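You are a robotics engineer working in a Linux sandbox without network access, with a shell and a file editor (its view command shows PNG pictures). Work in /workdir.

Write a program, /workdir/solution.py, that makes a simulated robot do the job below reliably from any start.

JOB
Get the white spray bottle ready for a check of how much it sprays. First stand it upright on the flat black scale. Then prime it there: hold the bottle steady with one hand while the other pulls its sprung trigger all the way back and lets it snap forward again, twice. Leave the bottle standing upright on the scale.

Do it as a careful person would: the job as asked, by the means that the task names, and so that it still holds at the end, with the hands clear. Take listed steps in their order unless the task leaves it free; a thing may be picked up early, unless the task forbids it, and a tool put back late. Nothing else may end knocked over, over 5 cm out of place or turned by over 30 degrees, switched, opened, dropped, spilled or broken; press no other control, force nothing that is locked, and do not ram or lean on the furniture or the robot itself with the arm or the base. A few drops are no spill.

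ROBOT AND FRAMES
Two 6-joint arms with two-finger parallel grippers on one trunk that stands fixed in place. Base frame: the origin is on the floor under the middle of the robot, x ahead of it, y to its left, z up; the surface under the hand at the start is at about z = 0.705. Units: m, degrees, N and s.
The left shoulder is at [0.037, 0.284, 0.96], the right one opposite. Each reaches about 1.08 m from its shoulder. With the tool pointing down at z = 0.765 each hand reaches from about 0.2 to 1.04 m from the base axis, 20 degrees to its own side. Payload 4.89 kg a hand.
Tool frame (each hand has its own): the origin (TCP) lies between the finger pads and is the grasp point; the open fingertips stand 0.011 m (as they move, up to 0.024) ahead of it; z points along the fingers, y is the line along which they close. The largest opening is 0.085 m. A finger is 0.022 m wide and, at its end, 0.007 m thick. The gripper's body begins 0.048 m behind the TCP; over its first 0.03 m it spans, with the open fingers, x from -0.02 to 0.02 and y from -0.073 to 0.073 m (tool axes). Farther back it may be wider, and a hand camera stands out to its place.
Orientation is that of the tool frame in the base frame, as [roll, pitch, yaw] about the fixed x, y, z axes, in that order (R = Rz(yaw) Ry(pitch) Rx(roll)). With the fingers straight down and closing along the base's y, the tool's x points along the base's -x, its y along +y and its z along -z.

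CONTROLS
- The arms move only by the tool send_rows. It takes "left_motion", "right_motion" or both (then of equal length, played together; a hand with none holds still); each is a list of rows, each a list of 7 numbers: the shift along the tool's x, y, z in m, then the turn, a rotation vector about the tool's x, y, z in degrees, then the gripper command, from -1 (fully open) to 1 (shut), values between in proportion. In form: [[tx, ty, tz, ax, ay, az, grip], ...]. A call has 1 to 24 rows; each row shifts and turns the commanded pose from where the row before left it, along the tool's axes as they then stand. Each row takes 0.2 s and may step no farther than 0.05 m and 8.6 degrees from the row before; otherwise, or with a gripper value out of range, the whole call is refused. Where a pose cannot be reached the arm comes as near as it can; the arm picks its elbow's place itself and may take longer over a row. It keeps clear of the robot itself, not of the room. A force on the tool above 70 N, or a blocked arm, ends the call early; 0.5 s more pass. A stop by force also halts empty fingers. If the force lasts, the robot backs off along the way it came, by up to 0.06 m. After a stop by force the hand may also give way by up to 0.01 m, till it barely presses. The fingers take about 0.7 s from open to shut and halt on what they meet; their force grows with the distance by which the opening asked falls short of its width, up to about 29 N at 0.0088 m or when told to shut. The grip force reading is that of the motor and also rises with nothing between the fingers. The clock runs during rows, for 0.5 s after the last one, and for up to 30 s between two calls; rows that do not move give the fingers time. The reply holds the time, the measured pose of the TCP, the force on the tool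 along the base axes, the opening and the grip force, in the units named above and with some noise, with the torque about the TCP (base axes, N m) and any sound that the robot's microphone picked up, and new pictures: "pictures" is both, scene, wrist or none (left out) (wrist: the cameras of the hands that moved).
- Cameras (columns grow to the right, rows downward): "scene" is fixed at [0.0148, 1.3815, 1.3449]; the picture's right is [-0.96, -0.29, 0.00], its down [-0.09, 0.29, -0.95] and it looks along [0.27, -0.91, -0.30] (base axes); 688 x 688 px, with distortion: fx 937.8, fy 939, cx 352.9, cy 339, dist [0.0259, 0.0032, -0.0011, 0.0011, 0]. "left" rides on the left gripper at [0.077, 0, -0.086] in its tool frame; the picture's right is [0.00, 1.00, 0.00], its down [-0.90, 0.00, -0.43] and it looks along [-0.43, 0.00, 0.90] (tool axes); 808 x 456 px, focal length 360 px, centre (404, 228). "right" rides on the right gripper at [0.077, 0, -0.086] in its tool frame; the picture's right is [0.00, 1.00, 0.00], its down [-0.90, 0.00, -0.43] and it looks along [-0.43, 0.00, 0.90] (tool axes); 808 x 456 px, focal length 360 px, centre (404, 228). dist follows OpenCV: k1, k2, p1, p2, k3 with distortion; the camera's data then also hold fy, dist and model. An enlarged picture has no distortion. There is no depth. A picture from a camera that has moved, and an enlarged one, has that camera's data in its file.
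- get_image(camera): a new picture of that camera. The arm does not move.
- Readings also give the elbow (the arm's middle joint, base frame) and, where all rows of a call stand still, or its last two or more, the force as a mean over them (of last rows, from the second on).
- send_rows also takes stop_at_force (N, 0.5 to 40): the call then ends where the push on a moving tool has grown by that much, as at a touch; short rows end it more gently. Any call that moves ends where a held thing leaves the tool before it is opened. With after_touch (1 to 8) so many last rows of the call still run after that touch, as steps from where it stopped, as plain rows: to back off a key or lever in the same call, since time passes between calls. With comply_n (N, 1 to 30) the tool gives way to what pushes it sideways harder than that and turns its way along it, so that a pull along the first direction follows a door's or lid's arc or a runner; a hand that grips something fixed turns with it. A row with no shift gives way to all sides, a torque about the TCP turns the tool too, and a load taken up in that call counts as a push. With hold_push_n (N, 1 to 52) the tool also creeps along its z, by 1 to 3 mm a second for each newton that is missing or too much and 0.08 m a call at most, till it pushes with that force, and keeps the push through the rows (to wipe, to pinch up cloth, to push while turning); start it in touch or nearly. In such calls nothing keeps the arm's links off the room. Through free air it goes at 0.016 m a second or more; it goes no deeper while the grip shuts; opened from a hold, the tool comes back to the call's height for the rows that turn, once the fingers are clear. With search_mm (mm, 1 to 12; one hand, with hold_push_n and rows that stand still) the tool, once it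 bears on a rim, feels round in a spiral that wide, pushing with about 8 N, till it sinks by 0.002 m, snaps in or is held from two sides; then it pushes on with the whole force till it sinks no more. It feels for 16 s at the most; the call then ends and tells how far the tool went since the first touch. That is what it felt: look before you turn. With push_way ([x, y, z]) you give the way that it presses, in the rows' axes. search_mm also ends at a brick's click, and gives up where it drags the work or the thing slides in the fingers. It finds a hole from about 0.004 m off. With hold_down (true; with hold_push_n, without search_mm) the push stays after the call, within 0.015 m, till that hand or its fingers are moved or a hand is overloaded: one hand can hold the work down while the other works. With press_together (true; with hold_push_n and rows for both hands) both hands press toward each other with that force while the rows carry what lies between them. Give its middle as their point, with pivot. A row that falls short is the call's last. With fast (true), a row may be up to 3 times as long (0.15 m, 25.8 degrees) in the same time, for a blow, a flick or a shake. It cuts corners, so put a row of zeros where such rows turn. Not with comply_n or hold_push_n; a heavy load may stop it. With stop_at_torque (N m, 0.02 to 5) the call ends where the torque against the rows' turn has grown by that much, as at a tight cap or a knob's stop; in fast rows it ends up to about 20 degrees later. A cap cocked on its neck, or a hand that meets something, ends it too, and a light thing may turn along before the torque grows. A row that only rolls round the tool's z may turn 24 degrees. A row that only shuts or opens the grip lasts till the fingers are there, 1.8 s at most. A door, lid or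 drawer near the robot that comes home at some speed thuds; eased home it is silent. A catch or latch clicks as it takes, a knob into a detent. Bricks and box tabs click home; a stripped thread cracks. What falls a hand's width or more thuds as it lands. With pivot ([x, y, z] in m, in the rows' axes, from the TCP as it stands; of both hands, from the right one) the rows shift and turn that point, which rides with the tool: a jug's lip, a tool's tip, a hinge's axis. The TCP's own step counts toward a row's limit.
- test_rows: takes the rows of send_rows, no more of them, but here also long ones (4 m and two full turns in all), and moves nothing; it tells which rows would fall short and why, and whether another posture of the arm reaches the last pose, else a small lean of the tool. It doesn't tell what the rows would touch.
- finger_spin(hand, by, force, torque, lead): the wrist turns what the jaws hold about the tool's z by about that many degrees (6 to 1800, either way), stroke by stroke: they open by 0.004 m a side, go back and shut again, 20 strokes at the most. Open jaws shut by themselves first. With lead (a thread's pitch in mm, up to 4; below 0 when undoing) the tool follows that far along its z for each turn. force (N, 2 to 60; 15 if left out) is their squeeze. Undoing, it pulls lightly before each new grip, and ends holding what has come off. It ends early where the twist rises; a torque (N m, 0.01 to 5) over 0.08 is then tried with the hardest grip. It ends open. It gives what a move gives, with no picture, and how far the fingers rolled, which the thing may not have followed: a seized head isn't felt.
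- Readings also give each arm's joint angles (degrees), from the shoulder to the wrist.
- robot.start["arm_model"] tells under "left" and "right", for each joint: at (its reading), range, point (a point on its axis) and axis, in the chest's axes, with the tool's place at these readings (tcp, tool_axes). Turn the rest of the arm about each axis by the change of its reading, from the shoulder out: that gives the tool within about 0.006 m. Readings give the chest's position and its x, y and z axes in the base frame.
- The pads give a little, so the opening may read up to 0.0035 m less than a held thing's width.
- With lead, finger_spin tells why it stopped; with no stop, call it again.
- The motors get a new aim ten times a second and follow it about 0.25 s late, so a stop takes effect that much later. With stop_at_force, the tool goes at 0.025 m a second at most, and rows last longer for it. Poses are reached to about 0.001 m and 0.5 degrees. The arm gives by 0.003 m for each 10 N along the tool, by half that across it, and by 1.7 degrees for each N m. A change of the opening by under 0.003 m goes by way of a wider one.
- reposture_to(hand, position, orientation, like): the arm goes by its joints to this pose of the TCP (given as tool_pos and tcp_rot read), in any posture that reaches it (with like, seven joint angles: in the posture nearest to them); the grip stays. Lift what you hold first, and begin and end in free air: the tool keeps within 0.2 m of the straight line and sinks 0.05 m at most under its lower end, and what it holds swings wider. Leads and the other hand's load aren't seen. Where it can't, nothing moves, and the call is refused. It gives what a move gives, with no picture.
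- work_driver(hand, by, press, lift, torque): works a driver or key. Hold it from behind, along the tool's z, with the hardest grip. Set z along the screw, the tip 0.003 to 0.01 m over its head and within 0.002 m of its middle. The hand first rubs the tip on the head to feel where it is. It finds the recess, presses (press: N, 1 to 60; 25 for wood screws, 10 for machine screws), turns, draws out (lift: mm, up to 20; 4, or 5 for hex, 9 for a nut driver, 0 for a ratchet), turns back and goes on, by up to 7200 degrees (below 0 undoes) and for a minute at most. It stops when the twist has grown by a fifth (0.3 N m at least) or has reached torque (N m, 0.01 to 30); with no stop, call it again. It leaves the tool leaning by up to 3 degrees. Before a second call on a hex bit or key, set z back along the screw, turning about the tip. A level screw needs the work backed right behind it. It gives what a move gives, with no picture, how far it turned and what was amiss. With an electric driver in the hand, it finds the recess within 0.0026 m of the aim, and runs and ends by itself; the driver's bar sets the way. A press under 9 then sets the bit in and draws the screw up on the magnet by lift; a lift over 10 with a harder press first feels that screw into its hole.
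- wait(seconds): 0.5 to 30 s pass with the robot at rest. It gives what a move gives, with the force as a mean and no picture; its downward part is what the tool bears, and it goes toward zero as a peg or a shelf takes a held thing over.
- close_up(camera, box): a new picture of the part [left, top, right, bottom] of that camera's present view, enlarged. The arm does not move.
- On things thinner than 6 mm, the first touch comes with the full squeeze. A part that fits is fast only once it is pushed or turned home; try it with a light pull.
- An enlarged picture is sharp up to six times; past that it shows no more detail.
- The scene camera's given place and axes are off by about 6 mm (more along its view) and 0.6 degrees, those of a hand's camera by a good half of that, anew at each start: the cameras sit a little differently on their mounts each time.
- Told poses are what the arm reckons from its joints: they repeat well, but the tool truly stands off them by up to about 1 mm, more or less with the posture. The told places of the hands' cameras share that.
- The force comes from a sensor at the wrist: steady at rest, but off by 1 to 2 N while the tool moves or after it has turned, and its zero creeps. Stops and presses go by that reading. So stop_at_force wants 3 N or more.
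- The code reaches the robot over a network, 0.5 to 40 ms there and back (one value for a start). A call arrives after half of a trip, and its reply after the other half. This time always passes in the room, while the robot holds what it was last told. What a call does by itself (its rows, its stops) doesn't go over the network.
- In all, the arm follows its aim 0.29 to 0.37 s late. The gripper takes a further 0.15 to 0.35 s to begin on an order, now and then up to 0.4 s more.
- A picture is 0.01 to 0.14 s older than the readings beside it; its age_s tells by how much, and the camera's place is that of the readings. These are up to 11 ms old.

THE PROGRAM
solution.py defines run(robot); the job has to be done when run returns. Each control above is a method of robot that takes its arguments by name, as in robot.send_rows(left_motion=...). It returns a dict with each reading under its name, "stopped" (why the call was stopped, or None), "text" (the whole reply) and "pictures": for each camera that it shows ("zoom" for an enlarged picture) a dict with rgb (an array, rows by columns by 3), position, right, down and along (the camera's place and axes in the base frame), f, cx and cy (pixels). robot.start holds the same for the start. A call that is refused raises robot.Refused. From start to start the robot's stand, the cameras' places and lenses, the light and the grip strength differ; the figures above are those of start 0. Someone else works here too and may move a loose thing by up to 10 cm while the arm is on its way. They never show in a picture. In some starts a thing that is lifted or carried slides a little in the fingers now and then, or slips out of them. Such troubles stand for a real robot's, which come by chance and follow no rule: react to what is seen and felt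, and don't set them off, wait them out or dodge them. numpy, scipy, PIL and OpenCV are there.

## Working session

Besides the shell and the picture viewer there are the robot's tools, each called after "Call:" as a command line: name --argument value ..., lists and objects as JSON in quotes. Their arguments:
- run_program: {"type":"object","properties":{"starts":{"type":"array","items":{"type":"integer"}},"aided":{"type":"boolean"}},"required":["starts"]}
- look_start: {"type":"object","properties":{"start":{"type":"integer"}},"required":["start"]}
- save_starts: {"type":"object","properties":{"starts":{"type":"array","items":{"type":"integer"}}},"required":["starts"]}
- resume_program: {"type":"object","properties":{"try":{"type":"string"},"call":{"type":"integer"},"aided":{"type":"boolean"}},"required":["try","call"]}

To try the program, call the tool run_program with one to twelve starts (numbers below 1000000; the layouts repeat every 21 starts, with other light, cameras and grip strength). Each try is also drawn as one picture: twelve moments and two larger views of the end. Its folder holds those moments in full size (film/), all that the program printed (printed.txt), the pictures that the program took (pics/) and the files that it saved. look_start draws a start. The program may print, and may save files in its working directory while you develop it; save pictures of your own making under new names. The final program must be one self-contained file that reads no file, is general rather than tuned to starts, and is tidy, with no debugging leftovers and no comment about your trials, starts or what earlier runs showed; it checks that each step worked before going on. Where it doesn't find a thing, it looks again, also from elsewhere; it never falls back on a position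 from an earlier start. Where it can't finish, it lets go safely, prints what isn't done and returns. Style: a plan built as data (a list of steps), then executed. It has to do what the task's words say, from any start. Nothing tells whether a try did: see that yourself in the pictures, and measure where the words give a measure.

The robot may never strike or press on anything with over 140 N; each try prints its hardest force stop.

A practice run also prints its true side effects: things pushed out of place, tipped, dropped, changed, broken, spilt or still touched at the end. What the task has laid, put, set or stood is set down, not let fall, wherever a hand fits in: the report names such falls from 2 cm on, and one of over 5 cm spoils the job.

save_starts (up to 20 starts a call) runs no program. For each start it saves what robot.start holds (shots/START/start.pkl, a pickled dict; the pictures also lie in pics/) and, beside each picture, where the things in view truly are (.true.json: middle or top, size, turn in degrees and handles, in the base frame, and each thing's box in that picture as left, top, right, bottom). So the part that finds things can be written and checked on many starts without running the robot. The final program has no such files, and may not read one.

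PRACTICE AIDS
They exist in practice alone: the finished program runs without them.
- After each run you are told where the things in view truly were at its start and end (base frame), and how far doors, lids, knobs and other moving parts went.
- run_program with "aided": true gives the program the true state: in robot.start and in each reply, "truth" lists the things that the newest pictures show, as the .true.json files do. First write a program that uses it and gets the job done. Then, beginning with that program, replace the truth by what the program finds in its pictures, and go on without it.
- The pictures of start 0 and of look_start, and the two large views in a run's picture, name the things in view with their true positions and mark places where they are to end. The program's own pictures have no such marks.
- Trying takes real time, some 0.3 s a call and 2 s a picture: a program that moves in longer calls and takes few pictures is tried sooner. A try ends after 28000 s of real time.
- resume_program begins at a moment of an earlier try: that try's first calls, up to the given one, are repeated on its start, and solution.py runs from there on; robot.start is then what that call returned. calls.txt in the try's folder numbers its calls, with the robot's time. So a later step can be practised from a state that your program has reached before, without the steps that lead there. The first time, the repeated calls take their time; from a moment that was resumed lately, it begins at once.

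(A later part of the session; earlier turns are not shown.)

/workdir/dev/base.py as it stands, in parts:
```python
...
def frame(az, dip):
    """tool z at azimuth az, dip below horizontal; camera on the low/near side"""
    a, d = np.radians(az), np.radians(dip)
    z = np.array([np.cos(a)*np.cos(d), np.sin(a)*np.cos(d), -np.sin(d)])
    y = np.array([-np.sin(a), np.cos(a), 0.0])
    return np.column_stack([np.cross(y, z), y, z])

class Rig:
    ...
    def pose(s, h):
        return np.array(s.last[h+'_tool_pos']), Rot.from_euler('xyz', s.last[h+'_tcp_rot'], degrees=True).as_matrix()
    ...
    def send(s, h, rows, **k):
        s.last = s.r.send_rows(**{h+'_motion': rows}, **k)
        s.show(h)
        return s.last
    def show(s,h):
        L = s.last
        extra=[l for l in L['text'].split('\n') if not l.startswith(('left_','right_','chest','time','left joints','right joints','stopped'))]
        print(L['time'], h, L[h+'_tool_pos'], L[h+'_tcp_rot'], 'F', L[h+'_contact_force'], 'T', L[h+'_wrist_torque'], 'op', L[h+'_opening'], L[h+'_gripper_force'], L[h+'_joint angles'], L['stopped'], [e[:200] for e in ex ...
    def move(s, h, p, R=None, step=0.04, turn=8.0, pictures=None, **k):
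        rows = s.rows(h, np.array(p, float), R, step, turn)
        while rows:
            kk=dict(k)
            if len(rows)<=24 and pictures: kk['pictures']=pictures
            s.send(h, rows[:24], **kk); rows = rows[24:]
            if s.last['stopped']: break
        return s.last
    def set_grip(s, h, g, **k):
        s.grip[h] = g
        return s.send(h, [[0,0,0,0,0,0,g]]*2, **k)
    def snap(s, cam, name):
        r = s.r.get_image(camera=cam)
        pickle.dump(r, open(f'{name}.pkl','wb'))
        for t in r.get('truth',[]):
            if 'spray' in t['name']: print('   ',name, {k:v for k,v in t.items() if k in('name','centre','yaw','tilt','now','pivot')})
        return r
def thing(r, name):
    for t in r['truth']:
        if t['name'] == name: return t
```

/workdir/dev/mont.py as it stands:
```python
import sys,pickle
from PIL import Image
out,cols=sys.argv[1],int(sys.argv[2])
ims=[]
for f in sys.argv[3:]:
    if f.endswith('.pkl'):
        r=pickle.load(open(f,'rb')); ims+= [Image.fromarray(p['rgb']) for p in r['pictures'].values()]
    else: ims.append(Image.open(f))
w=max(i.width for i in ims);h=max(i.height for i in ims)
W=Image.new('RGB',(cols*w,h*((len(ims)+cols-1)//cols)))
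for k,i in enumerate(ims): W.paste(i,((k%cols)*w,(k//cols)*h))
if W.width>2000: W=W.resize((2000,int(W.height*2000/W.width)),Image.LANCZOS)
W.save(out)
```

View /workdir/pics/a.png

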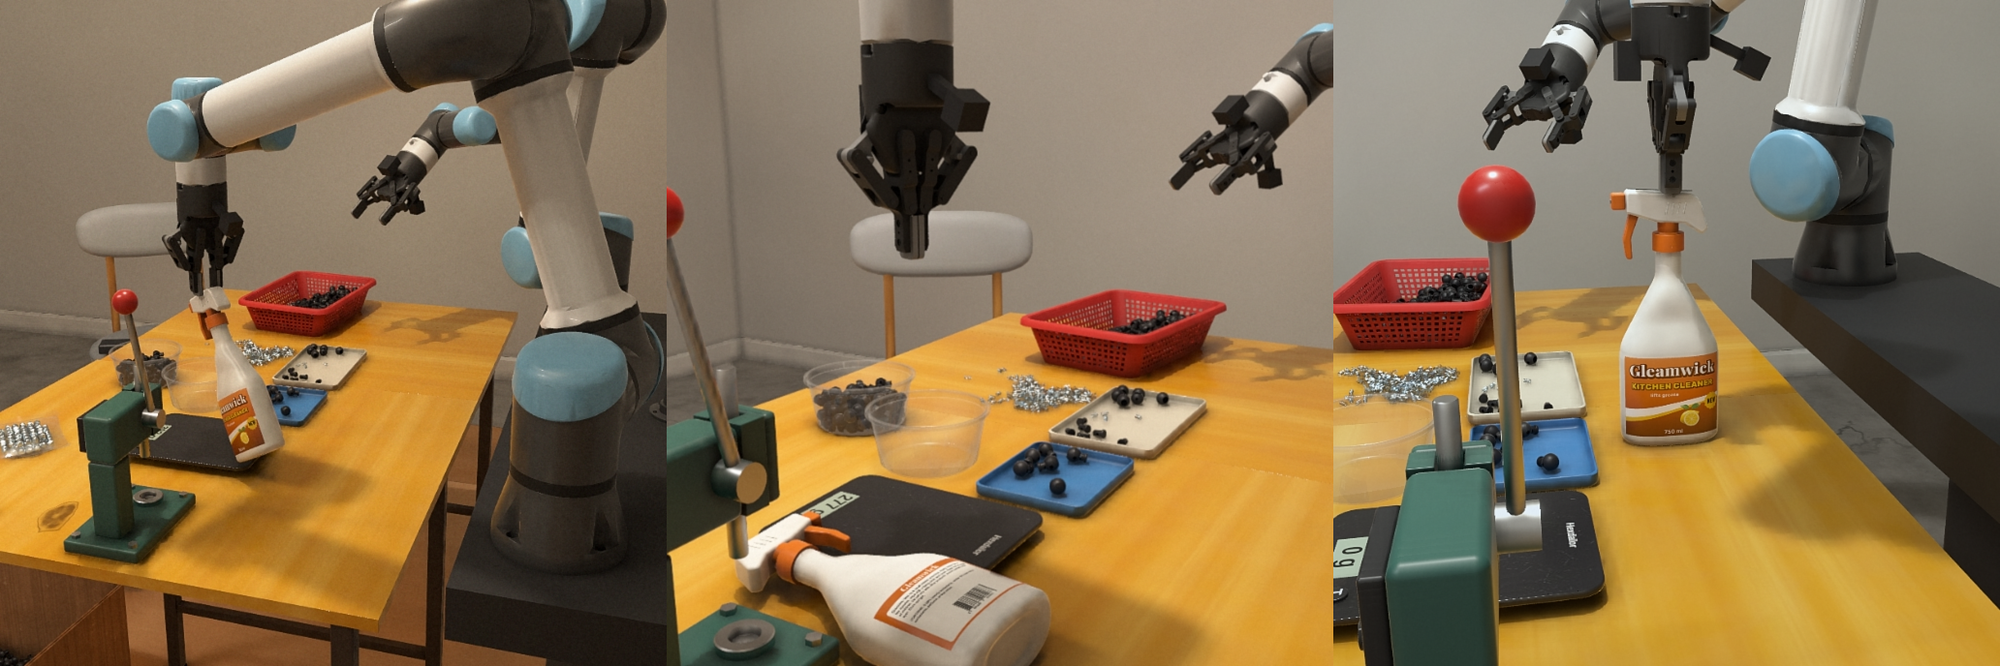

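```bash
cd /workdir && for s in 0 1 2 3 4 5 6 7 8 10 11 12; do echo $s $(grep "  bottle" runs/005_start$s/log.txt | head -7| awk '{print $2 $3 $5}' | uniq| tr '\n' ' '); done
cat > dev/e4.py <<'E'
import builtins
LOG=open('log.txt','w')
def print(*a): builtins.print(*a,file=LOG,flush=True)
def bot(g):
    b=thing(g.last,'spray bottle')
    if b is None: return None,None
    a=np.radians(b['yaw']+180)
    print('    bottle',b['centre'],b['yaw'],b['tilt'],b['foot_top_z'], 'pan',(thing(g.last,'kitchen scale pan') or {}).get('top'))
    return np.array([b['centre'][0]-0.003*np.cos(a), b['centre'][1]-0.003*np.sin(a), 0.705]), (b['yaw']+360)%360-180
def run(robot):
    g = Rig(robot)
    pan = np.array(thing(robot.start, 'kitchen scale pan')['top'])
    B,yaw=bot(g)
    g.move('right', [0.56,-0.42,1.0], frame(55, 40))
    B,yaw=bot(g)
    g.grip['left']=-0.3
    H=0.196
    R=frame(-35,8)
    g.move('left', B+[0,0,0.34]-0.08*R[:,2]+[0.05,0.05,0], frame(-35,60))
    B,yaw=bot(g)
    g.move('left', B+[0,0,H]-0.09*R[:,2], R)
    B,yaw=bot(g)
    g.snap('left','l0'); g.snap('right','r0'); g.snap('scene','s0')
    g.move('left', B+[0,0,H]-0.003*R[:,2], R, step=0.02)
    bot(g)
    g.set_grip('left', 1.0); bot(g)
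    g.snap('right','r2'); g.snap('scene','s2')
    g.move('left', B+[0,0,H+0.035]-0.003*R[:,2], step=0.008); bot(g)
    for p,y in (([B[0], (pan[1]+B[1])/2],0),([B[0]+0.05, pan[1]-0.05],0),([(B[0]+pan[0])/2, pan[1]],0),(pan[:2],0),(pan[:2],-5)):
        r=g.move('left', [*p, B[2]+H+0.035], frame(-35+y,8),step=0.02); bot(g)
        if r['stopped'] or r['left_opening']<0.015 or r['left_contact_force'][2]>-4:
            for i in range(3):
                g.last=robot.wait(seconds=1.0); g.show('left'); bot(g)
            g.snap('left','l1'); g.snap('right','r1'); g.snap('scene','s1')
            return
    g.move('left', pan+[0,0,H-0.008], step=0.002, stop_at_force=7); bot(g)
    g.snap('left','l1'); g.snap('right','r1'); g.snap('scene','s1')
E
cat dev/base.py dev/e4.py > solution.py
```

```text
0 [0.433,-0.1,180.0
1 [0.383,-0.05,180.0
2 [0.383,-0.1,180.0
3 [0.433,-0.1,180.0
4 [0.383,-0.05,180.0
5 [0.383,-0.1,-180.0
6 [0.433,-0.1,180.0
7 [0.383,-0.05,180.0
8 [0.383,-0.1,180.0
10 [0.383,-0.05,180.0
11 [0.383,-0.1,-180.0
12 [0.433,-0.1,180.0
```

Call:
run_program --starts '[0,7,11]' --aided true

```text
start 0: the program ran to its end; ended at 19 s after 18 calls; force stops 0; side effects: none; picture: runs/006_start0/film.png
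truly, at the start (base frame, m): spray bottle middle [0.433, -0.1, 0.84], turned 180.0 degrees; kitchen scale pan top [0.627, 0.135, 0.723], turned 90.0 degrees; spray bottle trigger middle [0.469, -0.1, 0.93], turned to -0.0 degrees (shut 0.0, open 20.0); press lever middle [0.597, 0.399, 0.947], turned to -0.0 degrees (shut 0.0, open 110.0); press ram middle [0.63, 0.35, 0.86], slid to -0.0 (shut 0.0, open 0.048); lock plunger middle [0.558, -0.188, 0.714], turned -177.0 degrees; lock plunger middle [0.595, -0.204, 0.714], turned -98.0 degrees; white parts tray middle [0.582, -0.275, 0.712], turned 90.0 degrees; lock plunger middle [0.619, -0.212, 0.714], turned -112.0 degrees; lock plunger middle [0.632, -0.234, 0.714], turned 177.0 degrees; lock barrel middle [0.614, -0.328, 0.717], turned -152.0 degrees; lock plunger middle [0.607, -0.183, 0.714], turned 129.0 degrees; lock plunger middle [0.629, -0.191, 0.714], turned -136.0 degrees; lock barrel middle [0.572, -0.364, 0.717], turned -129.0 degrees; lock barrel middle [0.603, -0.35, 0.716], turned 108.0 degrees; lock barrel middle [0.63, -0.346, 0.717], turned 43.0 degrees
truly, at the end (base frame, m): spray bottle middle [0.433, -0.1, 0.84], turned -179.0 degrees; kitchen scale pan top [0.627, 0.135, 0.723], turned 90.0 degrees; spray bottle trigger middle [0.47, -0.1, 0.93], turned to -0.0 degrees (shut 0.0, open 20.0); cord lock middle [0.564, -0.024, 0.718], turned 40.0 degrees; cord lock button middle [0.572, -0.033, 0.715], slid to -0.0 (shut 0.0, open 0.004); blue sample tray middle [0.582, -0.06, 0.712], turned 90.0 degrees; lock barrel middle [0.572, -0.364, 0.717], turned -129.0 degrees; lock barrel middle [0.609, -0.371, 0.716], turned -9.0 degrees; cord lock middle [0.598, -0.078, 0.718], turned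 130.0 degrees; lock barrel middle [0.603, -0.35, 0.716], turned 108.0 degrees; lock barrel middle [0.632, -0.369, 0.717], turned -155.0 degrees; cord lock button middle [0.607, -0.07, 0.715], slid to -0.0 (shut 0.0, open 0.004); cord lock middle [0.62, -0.048, 0.718], turned -20.0 degrees; cord lock button middle [0.577, -0.118, 0.715], slid to -0.0 (shut 0.0, open 0.004); cord lock button middle [0.616, -0.059, 0.715], slid to -0.0 (shut 0.0, open 0.004); cord lock middle [0.588, -0.114, 0.718], turned -70.0 degrees
truly, parts that move: spray bottle trigger turns from 0 (shut) to 20 (open) degrees: -0 at the start, -0 to -0 on the way, -0 at the end; press lever turns from 0 (shut) to 110 (open) degrees: -0 at the start, -0 to -0 on the way, -0 at the end; press ram slides from 0 (shut) to 48 (open) mm: -0 at the start, -0 to -0 on the way, -0 at the end; cord lock button slides from 0 (shut) to 4 (open) mm: -0 at the start, -0 to -0 on the way, -0 at the end

start 7: the program ran to its end; ended at 19 s after 18 calls; force stops 0; side effects: none; picture: runs/006_start7/film.png
truly, at the start (base frame, m): spray bottle middle [0.383, -0.05, 0.84], turned 180.0 degrees; kitchen scale pan top [0.577, 0.185, 0.723], turned 90.0 degrees; spray bottle trigger middle [0.419, -0.05, 0.93], turned to -0.0 degrees (shut 0.0, open 20.0); press ram middle [0.58, 0.4, 0.86], slid to -0.0 (shut 0.0, open 0.048); press lever middle [0.547, 0.449, 0.947], turned to -0.0 degrees (shut 0.0, open 110.0); kitchen scale tare button middle [0.681, 0.24, 0.724], slid to -0.0 (shut 0.0, open 0.002); kitchen scale middle [0.595, 0.185, 0.714], turned 90.0 degrees; lock plunger middle [0.582, -0.184, 0.714], turned 177.0 degrees; lock plunger middle [0.579, -0.141, 0.714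], turned -136.0 degrees; lock plunger middle [0.569, -0.162, 0.714], turned -112.0 degrees; lock plunger middle [0.557, -0.133, 0.714], turned 129.0 degrees; lock plunger middle [0.545, -0.154, 0.714], turned -98.0 degrees; lock barrel middle [0.564, -0.278, 0.717], turned -152.0 degrees; cord lock middle [0.572, -0.062, 0.718], turned -120.0 degrees; lock barrel middle [0.58, -0.296, 0.717], turned 43.0 degrees; white parts tray middle [0.532, -0.225, 0.712], turned 90.0 degrees
truly, at the end (base frame, m): spray bottle middle [0.381, -0.05, 0.84], turned -178.0 degrees; kitchen scale pan top [0.577, 0.185, 0.723], turned 90.0 degrees; spray bottle trigger middle [0.418, -0.049, 0.93], turned to -0.0 degrees (shut 0.0, open 20.0); cord lock middle [0.514, 0.026, 0.718], turned 40.0 degrees; cord lock button middle [0.522, 0.017, 0.715], slid to -0.0 (shut 0.0, open 0.004); blue sample tray middle [0.532, -0.01, 0.712], turned 90.0 degrees; cord lock middle [0.548, -0.028, 0.718], turned 130.0 degrees; cord lock button middle [0.527, -0.068, 0.715], slid to -0.0 (shut 0.0, open 0.004); cord lock middle [0.538, -0.064, 0.718], turned -70.0 degrees; cord lock button middle [0.557, -0.02, 0.715], slid to -0.0 (shut 0.0, open 0.004); cord lock middle [0.57, 0.002, 0.718], turned -20.0 degrees; cord lock button middle [0.566, -0.009, 0.715], slid to -0.0 (shut 0.0, open 0.004); lock barrel middle [0.559, -0.321, 0.716], turned -9.0 degrees; lock barrel middle [0.582, -0.319, 0.717], turned -155.0 degrees; cord lock button middle [0.562, -0.056, 0.715], slid to -0.0 (shut 0.0, open 0.004); cord lock button middle [0.575, -0.025, 0.715], slid to -0.0 (shut 0.0, open 0.004)
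truly, parts that move: spray bottle trigger turns from 0 (shut) to 20 (open) degrees: -0 at the start, -0 to -0 on the way, -0 at the end; press ram slides from 0 (shut) to 48 (open) mm: -0 at the start, -0 to -0 on the way, -0 at the end; press lever turns from 0 (shut) to 110 (open) degrees: -0 at the start, -0 to -0 on the way, -0 at the end; kitchen scale tare button slides from 0 (shut) to 2 (open) mm: -0 at the start, -0 to -0 on the way, -0 at the end; cord lock button slides from 0 (shut) to 4 (open) mm: -0 at the start, -0 to -0 on the way, -0 at the end

start 11: the program ran to its end; ended at 19 s after 18 calls; force stops 0; side effects: none; picture: runs/006_start11/film.png
truly, at the start (base frame, m): spray bottle middle [0.383, -0.1, 0.84], turned -180.0 degrees; kitchen scale pan top [0.577, 0.135, 0.723], turned 90.0 degrees; spray bottle trigger middle [0.419, -0.1, 0.93], turned to -0.0 degrees (shut 0.0, open 20.0); press lever middle [0.547, 0.399, 0.947], turned to -0.0 degrees (shut 0.0, open 110.0); press ram middle [0.58, 0.35, 0.86], slid to -0.0 (shut 0.0, open 0.048); press counter reset key middle [0.614, 0.442, 0.855], slid to -0.0 (shut 0.0, open 0.002); lock barrel middle [0.582, -0.369, 0.717], turned -155.0 degrees; lock barrel middle [0.58, -0.346, 0.717], turned 43.0 degrees; lock barrel middle [0.559, -0.371, 0.716], turned -9.0 degrees; lock barrel middle [0.564, -0.328, 0.717], turned -152.0 degrees; lock barrel middle [0.553, -0.35, 0.716], turned 108.0 degrees; lock barrel middle [0.522, -0.364, 0.717], turned -129.0 degrees; lock plunger middle [0.582, -0.234, 0.714], turned 177.0 degrees; white parts tray middle [0.532, -0.275, 0.712], turned 90.0 degrees; lock plunger middle [0.569, -0.212, 0.714], turned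 -112.0 degrees; kitchen scale tare button middle [0.681, 0.19, 0.724], slid to -0.0 (shut 0.0, open 0.002)
truly, at the end (base frame, m): spray bottle middle [0.382, -0.1, 0.84], turned -179.0 degrees; kitchen scale pan top [0.577, 0.135, 0.723], turned 90.0 degrees; spray bottle trigger middle [0.419, -0.099, 0.93], turned to -0.0 degrees (shut 0.0, open 20.0); cord lock middle [0.514, -0.024, 0.718], turned 40.0 degrees; cord lock button middle [0.522, -0.033, 0.715], slid to -0.0 (shut 0.0, open 0.004); blue sample tray middle [0.532, -0.06, 0.712], turned 90.0 degrees; lock barrel middle [0.582, -0.369, 0.717], turned -155.0 degrees; lock barrel middle [0.522, -0.364, 0.717], turned -129.0 degrees; cord lock middle [0.548, -0.078, 0.718], turned 130.0 degrees; lock barrel middle [0.58, -0.346, 0.717], turned 43.0 degrees; cord lock middle [0.57, -0.048, 0.718], turned -20.0 degrees; cord lock button middle [0.557, -0.07, 0.715], slid to -0.0 (shut 0.0, open 0.004); lock barrel middle [0.564, -0.328, 0.717], turned -152.0 degrees; cord lock button middle [0.527, -0.118, 0.715], slid to -0.0 (shut 0.0, open 0.004); cord lock button middle [0.566, -0.059, 0.715], slid to -0.0 (shut 0.0, open 0.004); cord lock middle [0.538, -0.114, 0.718], turned -70.0 degrees
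truly, parts that move: spray bottle trigger turns from 0 (shut) to 20 (open) degrees: -0 at the start, -0 to -0 on the way, -0 at the end; press lever turns from 0 (shut) to 110 (open) degrees: -0 at the start, -0 to -0 on the way, -0 at the end; press ram slides from 0 (shut) to 48 (open) mm: -0 at the start, -0 to -0 on the way, -0 at the end; press counter reset key slides from 0 (shut) to 2 (open) mm: -0 at the start, -0 to -0 on the way, -0 at the end; kitchen scale tare button slides from 0 (shut) to 2 (open) mm: -0 at the start, -0 to -0 on the way, -0 at the end; cord lock button slides from 0 (shut) to 4 (open) mm: -0 at the start, -0 to -0 on the way, -0 at the end
```

```bash
cd /workdir && for s in 11; do echo == $s; grep -v "{'name'" runs/006_start$s/log.txt | sed -E 's/None \[\]//; s/pan .*//; s/, / /g' | tail -n +4 | head -18| cut -c1-330; done;  python3 dev/mont.py pics/a.png 3 runs/006_start0/s2.pkl runs/006_start11/s2.pkl runs/006_start11/r2.pkl
```

```text
== 11
5.4 left [0.3652 -0.0044 1.0562] [179.9 29.9 145.2] F [-2.9 0.7 1.2] T [0.02 -0.26 0.01] op 0.0552 0.0 [41.0 -7.2 0.0 122.1 144.7 93.2 5.4] 
    bottle [0.383 -0.1 0.84] -180.0 0 [0.705 0.975] 
7.4 left [0.3094 -0.0481 0.9189] [-179.1 80.1 145.7] F [-5.8 2.7 5.5] T [0.46 0.54 0.0] op 0.0552 0.0 [57.1 46.2 0.0 136.4 262.0 111.5 4.1] None ["left hand out of reach approached as far as the arm can: row 7 (row 7: the arm would meet the robot's body; short by 0.006 m and 2.0 degrees)"]
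    bottle [0.383 -0.1 0.84] -180.0 0 [0.705 0.975] 
8.3 left [0.31 -0.0491 0.9185] [-179.4 80.2 145.5] F [-5.9 2.8 5.5] T [0.45 0.53 -0.02] op 0.0552 0.0 [57.1 46.4 0.0 136.2 262.0 111.6 4.0] None ["left hand out of reach approached as far as the arm can: row 1 (row 1: the arm would meet the robot's body; short by 0.016 m and 0.0 degrees)"]
    bottle [0.383 -0.1 0.84] -180.0 0 [0.705 0.975] 
10.1 left [0.31 -0.049 0.9185] [-179.3 80.2 145.5] F [-6.1 2.6 5.2] T [0.43 0.48 0.02] op 0.0 31.7 [57.1 46.4 0.0 136.2 262.0 111.6 4.0] 
    bottle [0.383 -0.1 0.84] -180.0 0 [0.705 0.975] 
13.0 left [0.3774 -0.0979 0.9366] [-179.4 80.1 145.4] F [-6.0 3.1 5.3] T [0.41 0.48 0.02] op 0.0 32.2 [52.6 43.8 0.0 126.7 250.2 107.2 3.2] 
    bottle [0.383 -0.119 0.842] -179.0 8 [0.704 0.979] 
14.8 left [0.3795 0.018 0.9358] [-179.6 82.3 145.2] F [-5.8 2.9 5.4] T [0.46 0.54 -0.01] op 0.0 32.0 [37.5 45.7 0.0 143.0 271.0 92.2 0.4] 
    bottle [0.382 -0.1 0.84] -179.0 0 [0.705 0.975] 
16.3 left [0.3796 0.0179 0.9357] [-179.7 82.3 145.1] F [-6.2 2.4 5.9] T [0.5 0.58 0.08] op 0.0 31.5 [37.5 45.7 0.0 142.9 271.0 92.3 0.4] 
    bottle [0.382 -0.1 0.84] -179.0 0 [0.705 0.975] 
17.8 left [0.3796 0.0179 0.9357] [-179.7 82.3 145.1] F [-5.9 2.6 6.1] T [0.52 0.62 0.05] op 0.0 31.9 [37.5 45.7 0.0 142.9 270.9 92.3 0.4] 
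    bottle [0.382 -0.1 0.84] -179.0 0 [0.705 0.975] 
19.3 left [0.3796 0.0179 0.9357] [-179.7 82.3 145.1] F [-6.1 2.7 5.8] T [0.49 0.58 0.04] op 0.0 32.0 [37.5 45.7 0.0 142.9 270.9 92.3 0.4] 
    bottle [0.382 -0.1 0.84] -179.0 0 [0.705 0.975] 
```

View /workdir/pics/a.png

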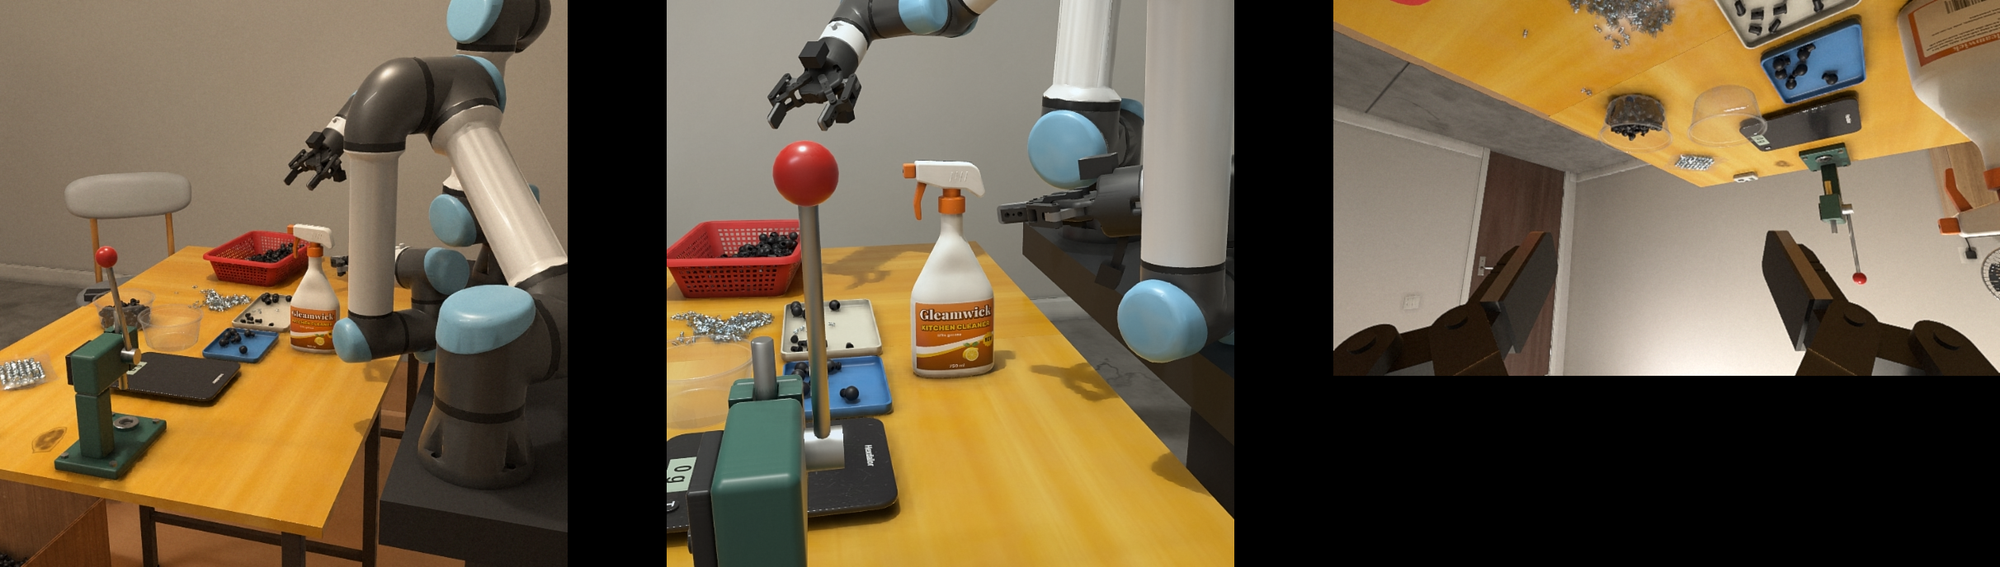

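```bash
cd /workdir && cat > dev/e5.py <<'E'
import builtins
LOG=open('log.txt','w')
def print(*a): builtins.print(*a,file=LOG,flush=True)
def proj(c,p):
    d=np.array(p)-c['position']; z=d@c['along']
    return np.array([c['cx']+c['f']*(d@c['right'])/z, c['cy']+c['f']*(d@c['down'])/z]), c['f']/z
def run(robot):
    g = Rig(robot)
    b = thing(robot.start, 'spray bottle')
    B = np.array([b['centre'][0]-0.003, b['centre'][1], 0.705])
    sc=robot.start['pictures']['scene']
    def zoom(cam,c,p,half,name):
        uv,s=proj(c,p); h=half*s
        r=robot.close_up(camera=cam,box=[int(uv[0]-h),int(uv[1]-h),int(uv[0]+h),int(uv[1]+h)])
        pickle.dump(r,open(name+'.pkl','wb'))
    zoom('scene',sc,B+[0.008,0,0.225],0.062,'side_head'); zoom('scene',sc,B+[0,0,0.135],0.15,'side_all')
    g.move('right', [0.56,-0.42,1.0], frame(55, 40))
    g.move('left', B+[0.085,0,0.40], frame(0, 90))
    c=g.snap('left','top')['pictures']['left']
    zoom('left',c,B+[0.008,0,0.26],0.04,'top_z')
    g.move('left', B+[0,0,0.33], frame(0, 90))
    g.move('left', B+[0,0,0.253], frame(0, 90), step=0.02)
    g.set_grip('left', 1.0)
    zoom('scene',sc,B+[0.008,0,0.245],0.062,'side_grip')
    g.move('left', B+[0,0,0.263], step=0.005)
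    g.move('left', B+[0,0,0.263], frame(-86,90))
    g.move('left', B+[0,0,0.253], step=0.005)
    zoom('scene',sc,B+[0,0,0.265],0.08,'rear_grip')
    g.set_grip('left', -1.0)
    zoom('scene',sc,B+[0,0,0.265],0.08,'rear_open')
    g.move('left', B+[0,0,0.36])
    zoom('scene',sc,B+[0,0,0.225],0.062,'rear_head'); zoom('scene',sc,B+[0,0,0.135],0.15,'rear_all')
E
cat dev/base.py dev/e5.py > solution.py
```

```text
(no output)
```

Call:
run_program --starts '[9]' --aided true

```text
start 9: the program crashed; ended at 5 s after 6 calls; force stops 0; side effects: none; picture: runs/007_start9/film.png
truly, at the start (base frame, m): spray bottle middle [0.433, -0.1, 0.84], turned -180.0 degrees; kitchen scale pan top [0.627, 0.135, 0.723], turned 90.0 degrees; spray bottle trigger middle [0.469, -0.1, 0.93], turned to -0.0 degrees (shut 0.0, open 20.0); press lever middle [0.597, 0.399, 0.947], turned to -0.0 degrees (shut 0.0, open 110.0); press ram middle [0.63, 0.35, 0.86], slid to -0.0 (shut 0.0, open 0.048); lock barrel middle [0.632, -0.369, 0.717], turned -155.0 degrees; lock barrel middle [0.63, -0.346, 0.717], turned 43.0 degrees; lock barrel middle [0.609, -0.371, 0.716], turned -9.0 degrees; lock barrel middle [0.614, -0.328, 0.717], turned -152.0 degrees; lock barrel middle [0.603, -0.35, 0.716], turned 108.0 degrees; lock barrel middle [0.572, -0.364, 0.717], turned -129.0 degrees; kitchen scale middle [0.645, 0.135, 0.714], turned 90.0 degrees; kitchen scale tare button middle [0.731, 0.19, 0.724], slid to -0.0 (shut 0.0, open 0.002); white parts tray middle [0.582, -0.275, 0.712], turned 90.0 degrees; lock plunger middle [0.632, -0.234, 0.714], turned 177.0 degrees; lock plunger middle [0.619, -0.212, 0.714], turned -112.0 degrees
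truly, at the end (base frame, m): spray bottle middle [0.433, -0.1, 0.84], turned -180.0 degrees; kitchen scale pan top [0.627, 0.135, 0.723], turned 90.0 degrees; spray bottle trigger middle [0.469, -0.1, 0.93], turned to -0.0 degrees (shut 0.0, open 20.0); lock barrel middle [0.572, -0.364, 0.717], turned -129.0 degrees; lock barrel middle [0.609, -0.371, 0.716], turned -9.0 degrees; lock barrel middle [0.603, -0.35, 0.716], turned 108.0 degrees; lock barrel middle [0.632, -0.369, 0.717], turned -155.0 degrees; lock barrel middle [0.63, -0.346, 0.717], turned 43.0 degrees; lock barrel middle [0.614, -0.328, 0.717], turned -152.0 degrees; lock spring middle [0.581, -0.293, 0.711], turned -118.0 degrees; lock spring coils middle [0.577, -0.291, 0.711], slid to 0.0 (shut 0.0, open 0.007); lock spring middle [0.621, -0.285, 0.711], turned 157.0 degrees; lock spring coils middle [0.623, -0.28, 0.711], slid to 0.0 (shut 0.0, open 0.007); white parts tray middle [0.582, -0.275, 0.712], turned 90.0 degrees; lock spring coils middle [0.614, -0.268, 0.711], slid to 0.0 (shut 0.0, open 0.007); lock spring middle [0.612, -0.263, 0.711], turned 23.0 degrees
truly, parts that move: spray bottle trigger turns from 0 (shut) to 20 (open) degrees: -0 at the start, -0 to -0 on the way, -0 at the end; press lever turns from 0 (shut) to 110 (open) degrees: -0 at the start, -0 to -0 on the way, -0 at the end; press ram slides from 0 (shut) to 48 (open) mm: -0 at the start, -0 to -0 on the way, -0 at the end; kitchen scale tare button slides from 0 (shut) to 2 (open) mm: -0 at the start, -0 to -0 on the way, -0 at the end; lock spring coils slides from 0 (shut) to 7 (open) mm: 0 at the start, 0 to 0 on the way, 0 at the end
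Traceback (most recent call last):
  File "solution.py", line 74, in run
    zoom('left',c,B+[0.008,0,0.26],0.04,'top_z')
    ~~~~^^^^^^^^^^^^^^^^^^^^^^^^^^^^^^^^^^^^^^^^
  File "solution.py", line 68, in zoom
    r=robot.close_up(camera=cam,box=[int(uv[0]-h),int(uv[1]-h),int(uv[0]+h),int(uv[1]+h)])
Refused: -12 is not a number from 0 to 456
```

```bash
cd /workdir && sed -i 's/B+\[0.085,0,0.40\]/B+[0.04,0,0.42]/; s/B+\[0.008,0,0.26\],0.04,/B+[0.008,0,0.26],0.055,/' dev/e5.py && cat dev/base.py dev/e5.py > solution.py
cat > dev/rect.py <<'E'
import pickle,numpy as np,cv2
def rect(f,O,U,V,ur,vr,s,step=5):
    r=pickle.load(open(f,'rb')); c=list(r['pictures'].values())[0]
    u=np.arange(ur[0],ur[1],1/s); v=np.arange(vr[1],vr[0],-1/s)
    P=np.array(O)+u[None,:,None]*1e-3*np.array(U)+v[:,None,None]*1e-3*np.array(V)
    d=P-c['position']; z=d@c['along']
    mx=c['cx']+c['f']*(d@c['right'])/z-.5; my=c['cy']+c.get('fy',c['f'])*(d@c['down'])/z-.5
    im=cv2.remap(c['rgb'],mx.astype('f4'),my.astype('f4'),cv2.INTER_CUBIC); o=im.copy()
    for a in range(int(np.ceil(ur[0]/step)*step),ur[1],step):
        x=int((a-ur[0])*s); cv2.line(o,(x,0),(x,im.shape[0]),(0,255,255),1)
    for a in range(int(np.ceil(vr[0]/step)*step),vr[1],step):
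        y=int((vr[1]-a)*s); cv2.line(o,(0,y),(im.shape[1],y),(0,255,255),1)
    im=cv2.addWeighted(im,.75,o,.25,0)
    for a in range(int(np.ceil(ur[0]/step/2)*step*2),ur[1],step*2): cv2.putText(im,str(a),(int((a-ur[0])*s)-8,12),0,.4,(0,0,255),1)
    for a in range(int(np.ceil(vr[0]/step/2)*step*2),vr[1],step*2): cv2.putText(im,str(a),(0,int((vr[1]-a)*s)+4),0,.4,(0,0,255),1)
    return im
def save(name,ims):
    h=max(i.shape[0] for i in ims)
    cv2.imwrite(name,np.hstack([np.pad(i,((0,h-i.shape[0]),(0,4),(0,0))) for i in ims])[...,::-1])
E
```

```text
(no output)
```

Call:
run_program --starts '[9]' --aided true

```text
start 9: the program ran to its end; ended at 18 s after 19 calls; force stops 0; side effects: none; picture: runs/008_start9/film.png
truly, at the start (base frame, m): spray bottle middle [0.433, -0.1, 0.84], turned -180.0 degrees; kitchen scale pan top [0.627, 0.135, 0.723], turned 90.0 degrees; spray bottle trigger middle [0.469, -0.1, 0.93], turned to -0.0 degrees (shut 0.0, open 20.0); press lever middle [0.597, 0.399, 0.947], turned to -0.0 degrees (shut 0.0, open 110.0); press ram middle [0.63, 0.35, 0.86], slid to -0.0 (shut 0.0, open 0.048); lock barrel middle [0.632, -0.369, 0.717], turned -155.0 degrees; lock barrel middle [0.63, -0.346, 0.717], turned 43.0 degrees; lock barrel middle [0.609, -0.371, 0.716], turned -9.0 degrees; lock barrel middle [0.614, -0.328, 0.717], turned -152.0 degrees; lock barrel middle [0.603, -0.35, 0.716], turned 108.0 degrees; lock barrel middle [0.572, -0.364, 0.717], turned -129.0 degrees; kitchen scale middle [0.645, 0.135, 0.714], turned 90.0 degrees; kitchen scale tare button middle [0.731, 0.19, 0.724], slid to -0.0 (shut 0.0, open 0.002); white parts tray middle [0.582, -0.275, 0.712], turned 90.0 degrees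; lock plunger middle [0.632, -0.234, 0.714], turned 177.0 degrees; lock plunger middle [0.619, -0.212, 0.714], turned -112.0 degrees
truly, at the end (base frame, m): spray bottle middle [0.434, -0.104, 0.84], turned 94.0 degrees; kitchen scale pan top [0.627, 0.135, 0.723], turned 90.0 degrees; spray bottle trigger middle [0.436, -0.14, 0.93], turned to -0.0 degrees (shut 0.0, open 20.0); lock barrel middle [0.572, -0.364, 0.717], turned -129.0 degrees; lock barrel middle [0.609, -0.371, 0.716], turned -9.0 degrees; lock barrel middle [0.603, -0.35, 0.716], turned 108.0 degrees; lock barrel middle [0.632, -0.369, 0.717], turned -155.0 degrees; lock barrel middle [0.63, -0.346, 0.717], turned 43.0 degrees; lock barrel middle [0.614, -0.328, 0.717], turned -152.0 degrees; lock spring middle [0.581, -0.293, 0.711], turned -118.0 degrees; lock spring coils middle [0.577, -0.291, 0.711], slid to 0.0 (shut 0.0, open 0.007); lock spring middle [0.621, -0.285, 0.711], turned 157.0 degrees; lock spring coils middle [0.623, -0.28, 0.711], slid to 0.0 (shut 0.0, open 0.007); white parts tray middle [0.582, -0.275, 0.712], turned 90.0 degrees; lock spring coils middle [0.614, -0.268, 0.711], slid to 0.0 (shut 0.0, open 0.007); lock spring middle [0.612, -0.263, 0.711], turned 23.0 degrees
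truly, parts that move: spray bottle trigger turns from 0 (shut) to 20 (open) degrees: -0 at the start, -0 to -0 on the way, -0 at the end; press lever turns from 0 (shut) to 110 (open) degrees: -0 at the start, -0 to -0 on the way, -0 at the end; press ram slides from 0 (shut) to 48 (open) mm: -0 at the start, -0 to -0 on the way, -0 at the end; kitchen scale tare button slides from 0 (shut) to 2 (open) mm: -0 at the start, -0 to -0 on the way, -0 at the end; lock spring coils slides from 0 (shut) to 7 (open) mm: 0 at the start, 0 to 0 on the way, 0 at the end; cord lock button slides from 0 (shut) to 4 (open) mm: -0 at the start, -0 to -0 on the way, -0 at the end
```

```bash
cd /workdir && python3 -c "
import sys; sys.path.insert(0,'dev')
from rect import *
d='runs/008_start9/'; B=[0.43,-0.1,0.705]
save('pics/a.png',[rect(d+'side_head.pkl',B,[1,0,0],[0,0,1],(-55,72),(165,285),7), rect(d+'rear_head.pkl',B,[1,0,0],[0,0,1],(-35,35),(165,285),7), rect(d+'top_z.pkl',[0.43,-0.1,0.972],[0,1,0],[1,0,0],(-30,30),(-50,70),7)])
save('pics/b.png',[rect(d+'side_all.pkl',B,[1,0,0],[0,0,1],(-70,72),(-20,285),3,10), rect(d+'rear_all.pkl',B,[1,0,0],[0,0,1],(-50,50),(-20,285),3,10), rect(d+'rear_grip.pkl',B,[1,0,0],[0,0,1],(-70,70),(190,345),4.4,10), rect(d+'rear_open.pkl',B,[1,0,0],[0,0,1],(-75,75),(190,345),4.2,10)])
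"
```

```text
(no output)
```

View /workdir/pics/a.png

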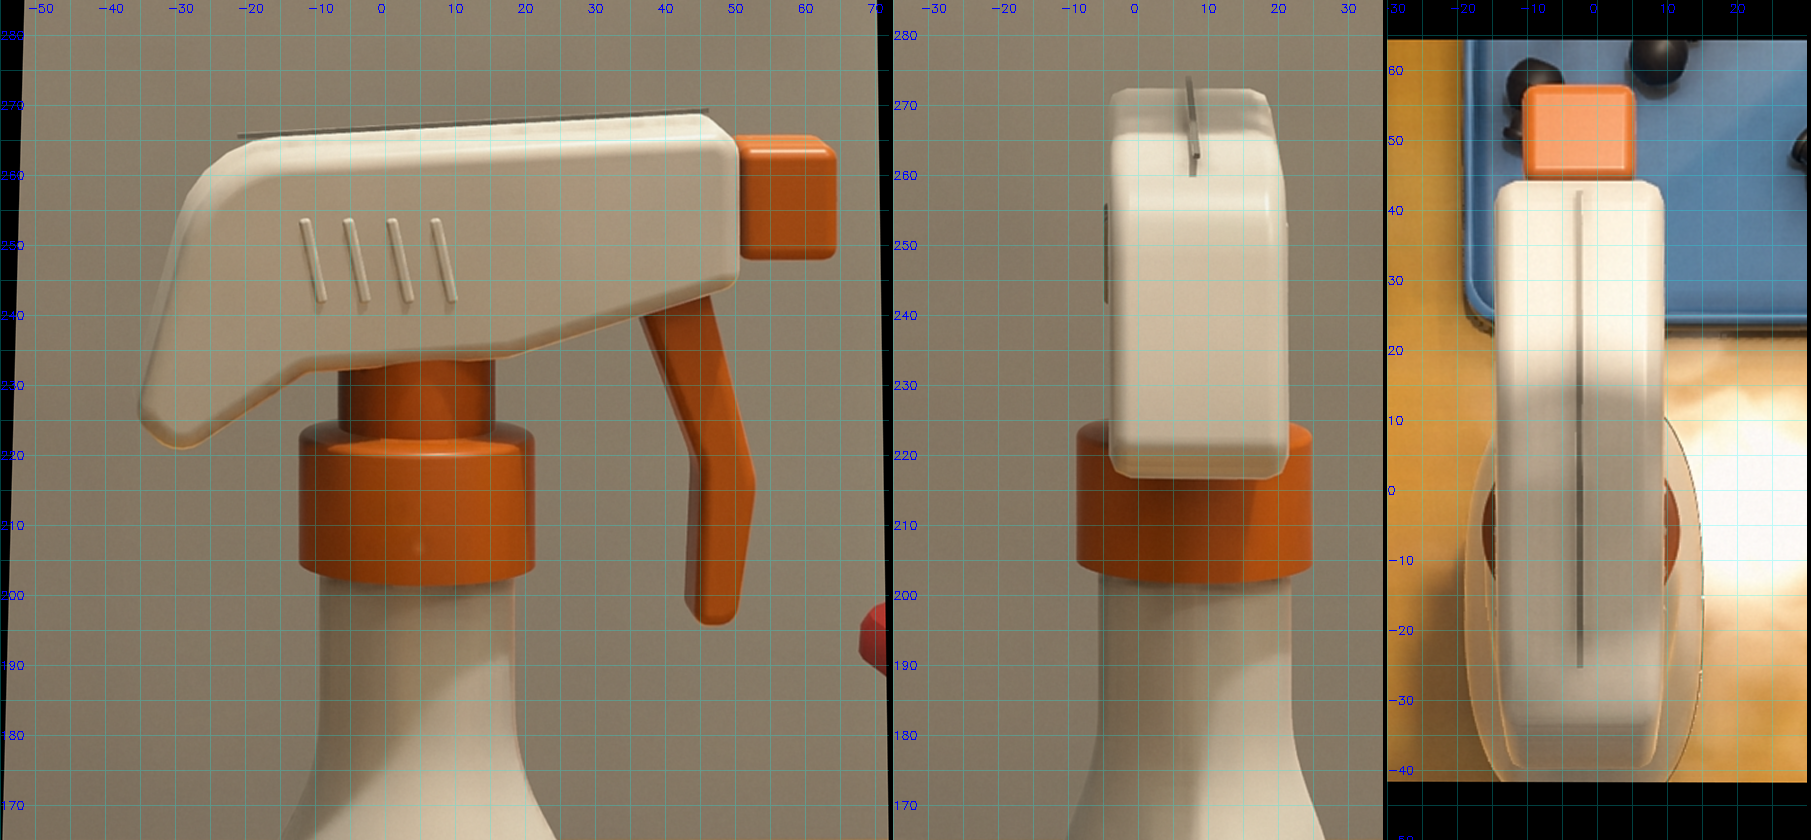

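View /workdir/pics/b.png

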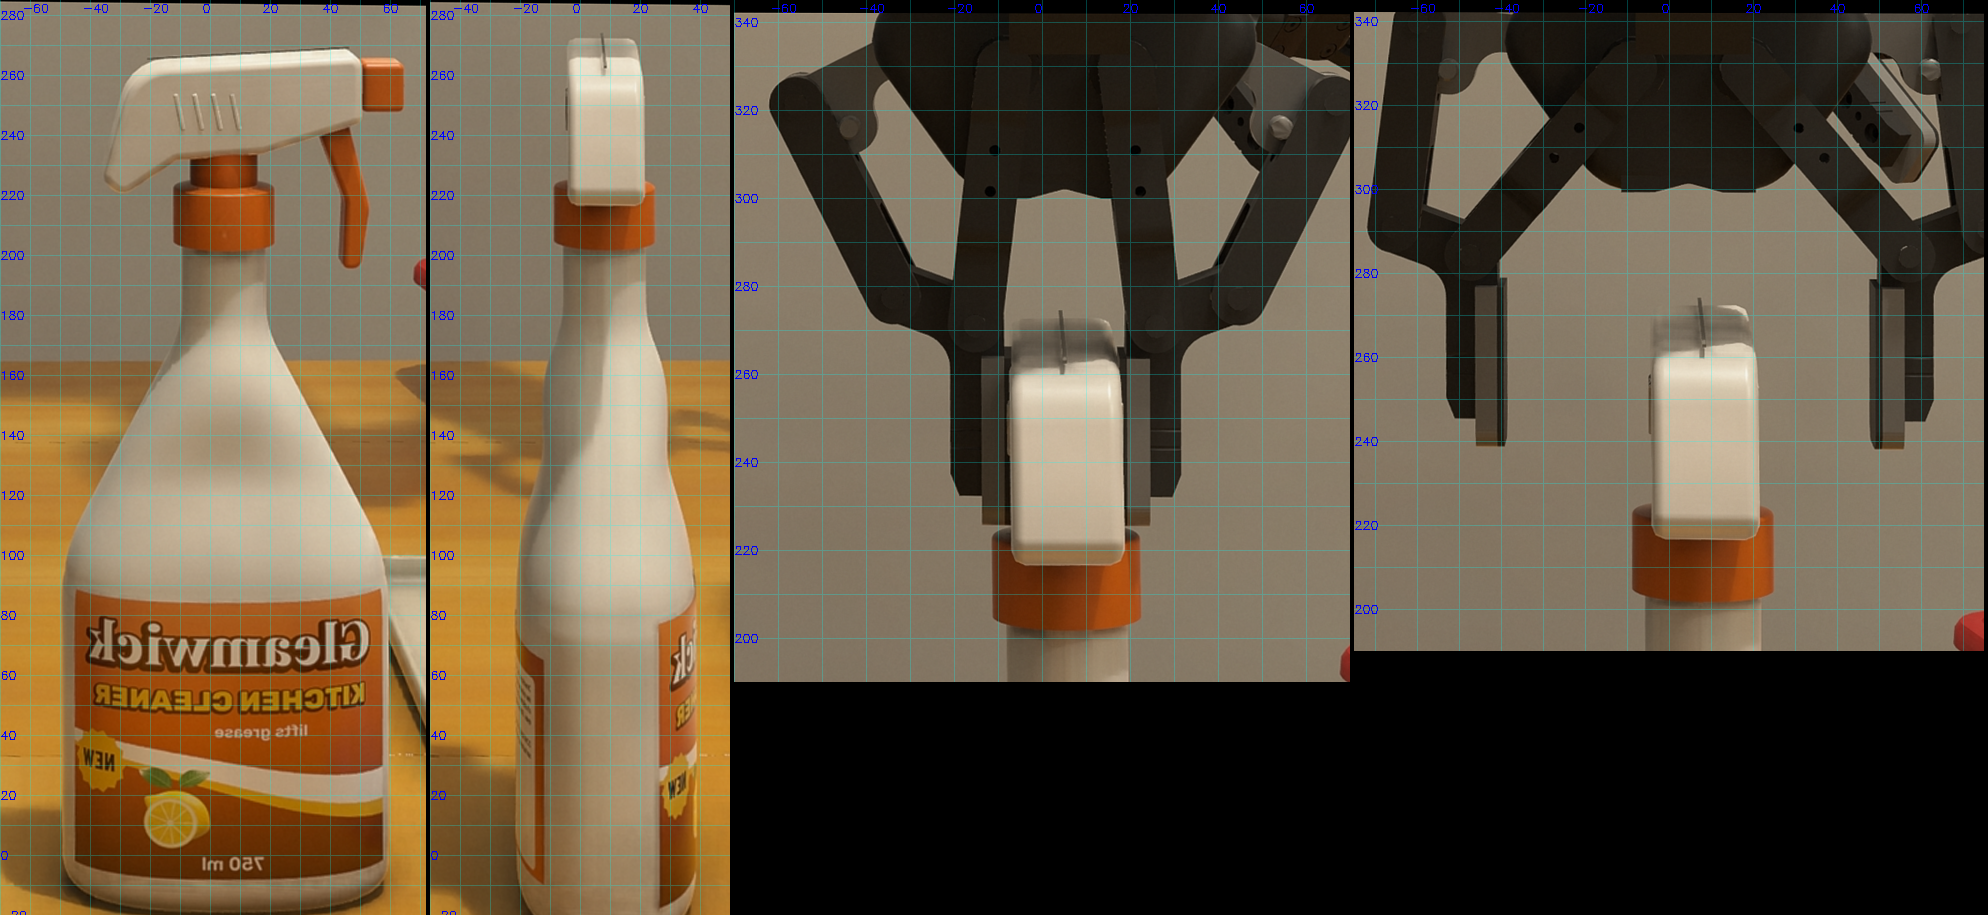

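```bash
cd /workdir && cat > dev/e6.py <<'E'
import builtins
LOG=open('log.txt','w')
def print(*a): builtins.print(*a,file=LOG,flush=True)
def bot(g):
    b=thing(g.last,'spray bottle')
    if b is None:
        b=thing(g.r.get_image(camera='scene'),'spray bottle')
    a=np.radians(b['yaw']+180)
    print('    bottle',b['centre'],b['yaw'],b['tilt'],b['foot_top_z'], 'pan',(thing(g.last,'kitchen scale pan') or {}).get('top'))
    return np.array([b['centre'][0]-0.003*np.cos(a), b['centre'][1]-0.003*np.sin(a), b['centre'][2]-0.135]), (b['yaw']+360)%360-180
def run(robot):
    g = Rig(robot)
    rng=np.random.default_rng(int(robot.start['left_tool_pos'][0]*1e4))
    pan = np.array(thing(robot.start, 'kitchen scale pan')['top'])
    n=[0]
    def snap(cam,kind):
        r=robot.get_image(camera=cam); r['state']={k:v for k,v in g.last.items() if k not in('pictures','truth')}
        pickle.dump(r,open(f'd{n[0]:02d}_{kind}.pkl','wb')); n[0]+=1
    U=lambda a,b: rng.uniform(a,b)
    g.move('right', [0.5,-0.40,1.10], frame(90, 55))
    snap('right','watch')
    x0=pan[0]-0.197; y0=pan[1]-0.235
    goals=[([x0+U(-0.02,0.015),y0+U(-0.1,-0.02)],U(-70,70),0.705),([x0+U(-0.02,0.02),y0+U(0.05,0.25)],U(-80,80),0.705),(pan[:2],-35,0.723)]
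    for k,(goal,gy,gz) in enumerate(goals):
      for attempt in range(6):
        B,yaw=bot(g)
        if attempt==0:
            g.move('left', B+[U(-.02,.02),U(-.02,.02),0.40], frame(yaw+U(-20,20), 90)); snap('left','high')
            B,yaw=bot(g)
            g.move('left', B+[U(-.015,.015),U(-.015,.015),0.325], frame(yaw+U(-10,10), 90)); snap('left','hover')
        else: g.move('left', B+[0,0,0.325], frame(yaw, 90))
        B,yaw=bot(g)
        H=0.253+(U(0.003,0.01) if k==1 else 0); dx=U(-.005,.005)
        a=np.radians(yaw)
        g.move('left', B+[dx*np.cos(a),dx*np.sin(a),H], frame(yaw, 90), step=0.02); snap('left','open')
        g.set_grip('left', 1.0); snap('left','shut')
        p,_=g.pose('left'); z=0.705+H+(0.028 if k==2 else 0.02)
        g.move('left',[p[0],p[1],z],step=0.008); b,_=bot(g); snap('left','held')
        ways=[(goal,gy)] if k<2 else [([p[0],pan[1]],0),([(p[0]+pan[0])/2,pan[1]],0),(goal,gy)]
        ok=z-H-b[2]<0.005
        for w,y in ways:
            while ok:
                p,R=g.pose('left'); d=np.array(w)-p[:2]; f=min(1,0.045/max(np.linalg.norm(d),1e-6))
                y0_=np.degrees(np.arctan2(-R[1,0],-R[0,0]))
                r=g.move('left',[*(p[:2]+d*f),z],frame(y0_+f*(y-y0_),90),step=0.01,turn=5,stop_at_force=4); b,_=bot(g)
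                ok=z-H-b[2]<0.005 and not r['stopped']
                if f==1: break
            snap('left','held')
            if not ok: break
        p,_=g.pose('left'); b,_=bot(g)
        sup=0.723 if b[0]>pan[0]-0.092-0.05 else 0.705
        g.move('left',p-[0,0,b[2]-sup+0.002],step=0.003); bot(g)
        g.set_grip('left',-1.0); bot(g)
        g.move('left',[p[0],p[1],1.08])
        if ok: break
      snap('right','watch')
    B,yaw=bot(g)
    snap('left','high')
    g.move('left', B+[0,0,0.325], frame(yaw, 90)); snap('left','hover')
    g.move('left', B+[0,0,0.253], frame(yaw, 90), step=0.02); snap('left','open')
    g.set_grip('left', 1.0); snap('left','shut')
    a=np.radians(yaw); u=np.array([np.cos(a),np.sin(a),0]); v=np.array([-u[1],u[0],0])
    g.grip['right']=1.0
    R=frame(yaw+90,12)
    P=B+0.076*u+[0,0,0.211]-0.005*v
    g.move('right', P-0.14*v+[0,0,0.04], frame(yaw+90,25))
    g.move('right', P-0.06*v, R); snap('right','front')
    g.move('right', P, R, step=0.01); snap('right','trig')
    g.move('right', P-0.05*u, R, step=0.004, stop_at_force=18); snap('right','trig')
    g.send('right',[[0,0,0,0,0,0,1]]*3); g.show('left'); print(thing(g.last,'spray bottle trigger'))
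    g.send('right',[[0,-0.06,0,0,0,0,1]],fast=True); snap('right','trig'); bot(g)
E
cat dev/base.py dev/e6.py > solution.py
```

```text
(no output)
```

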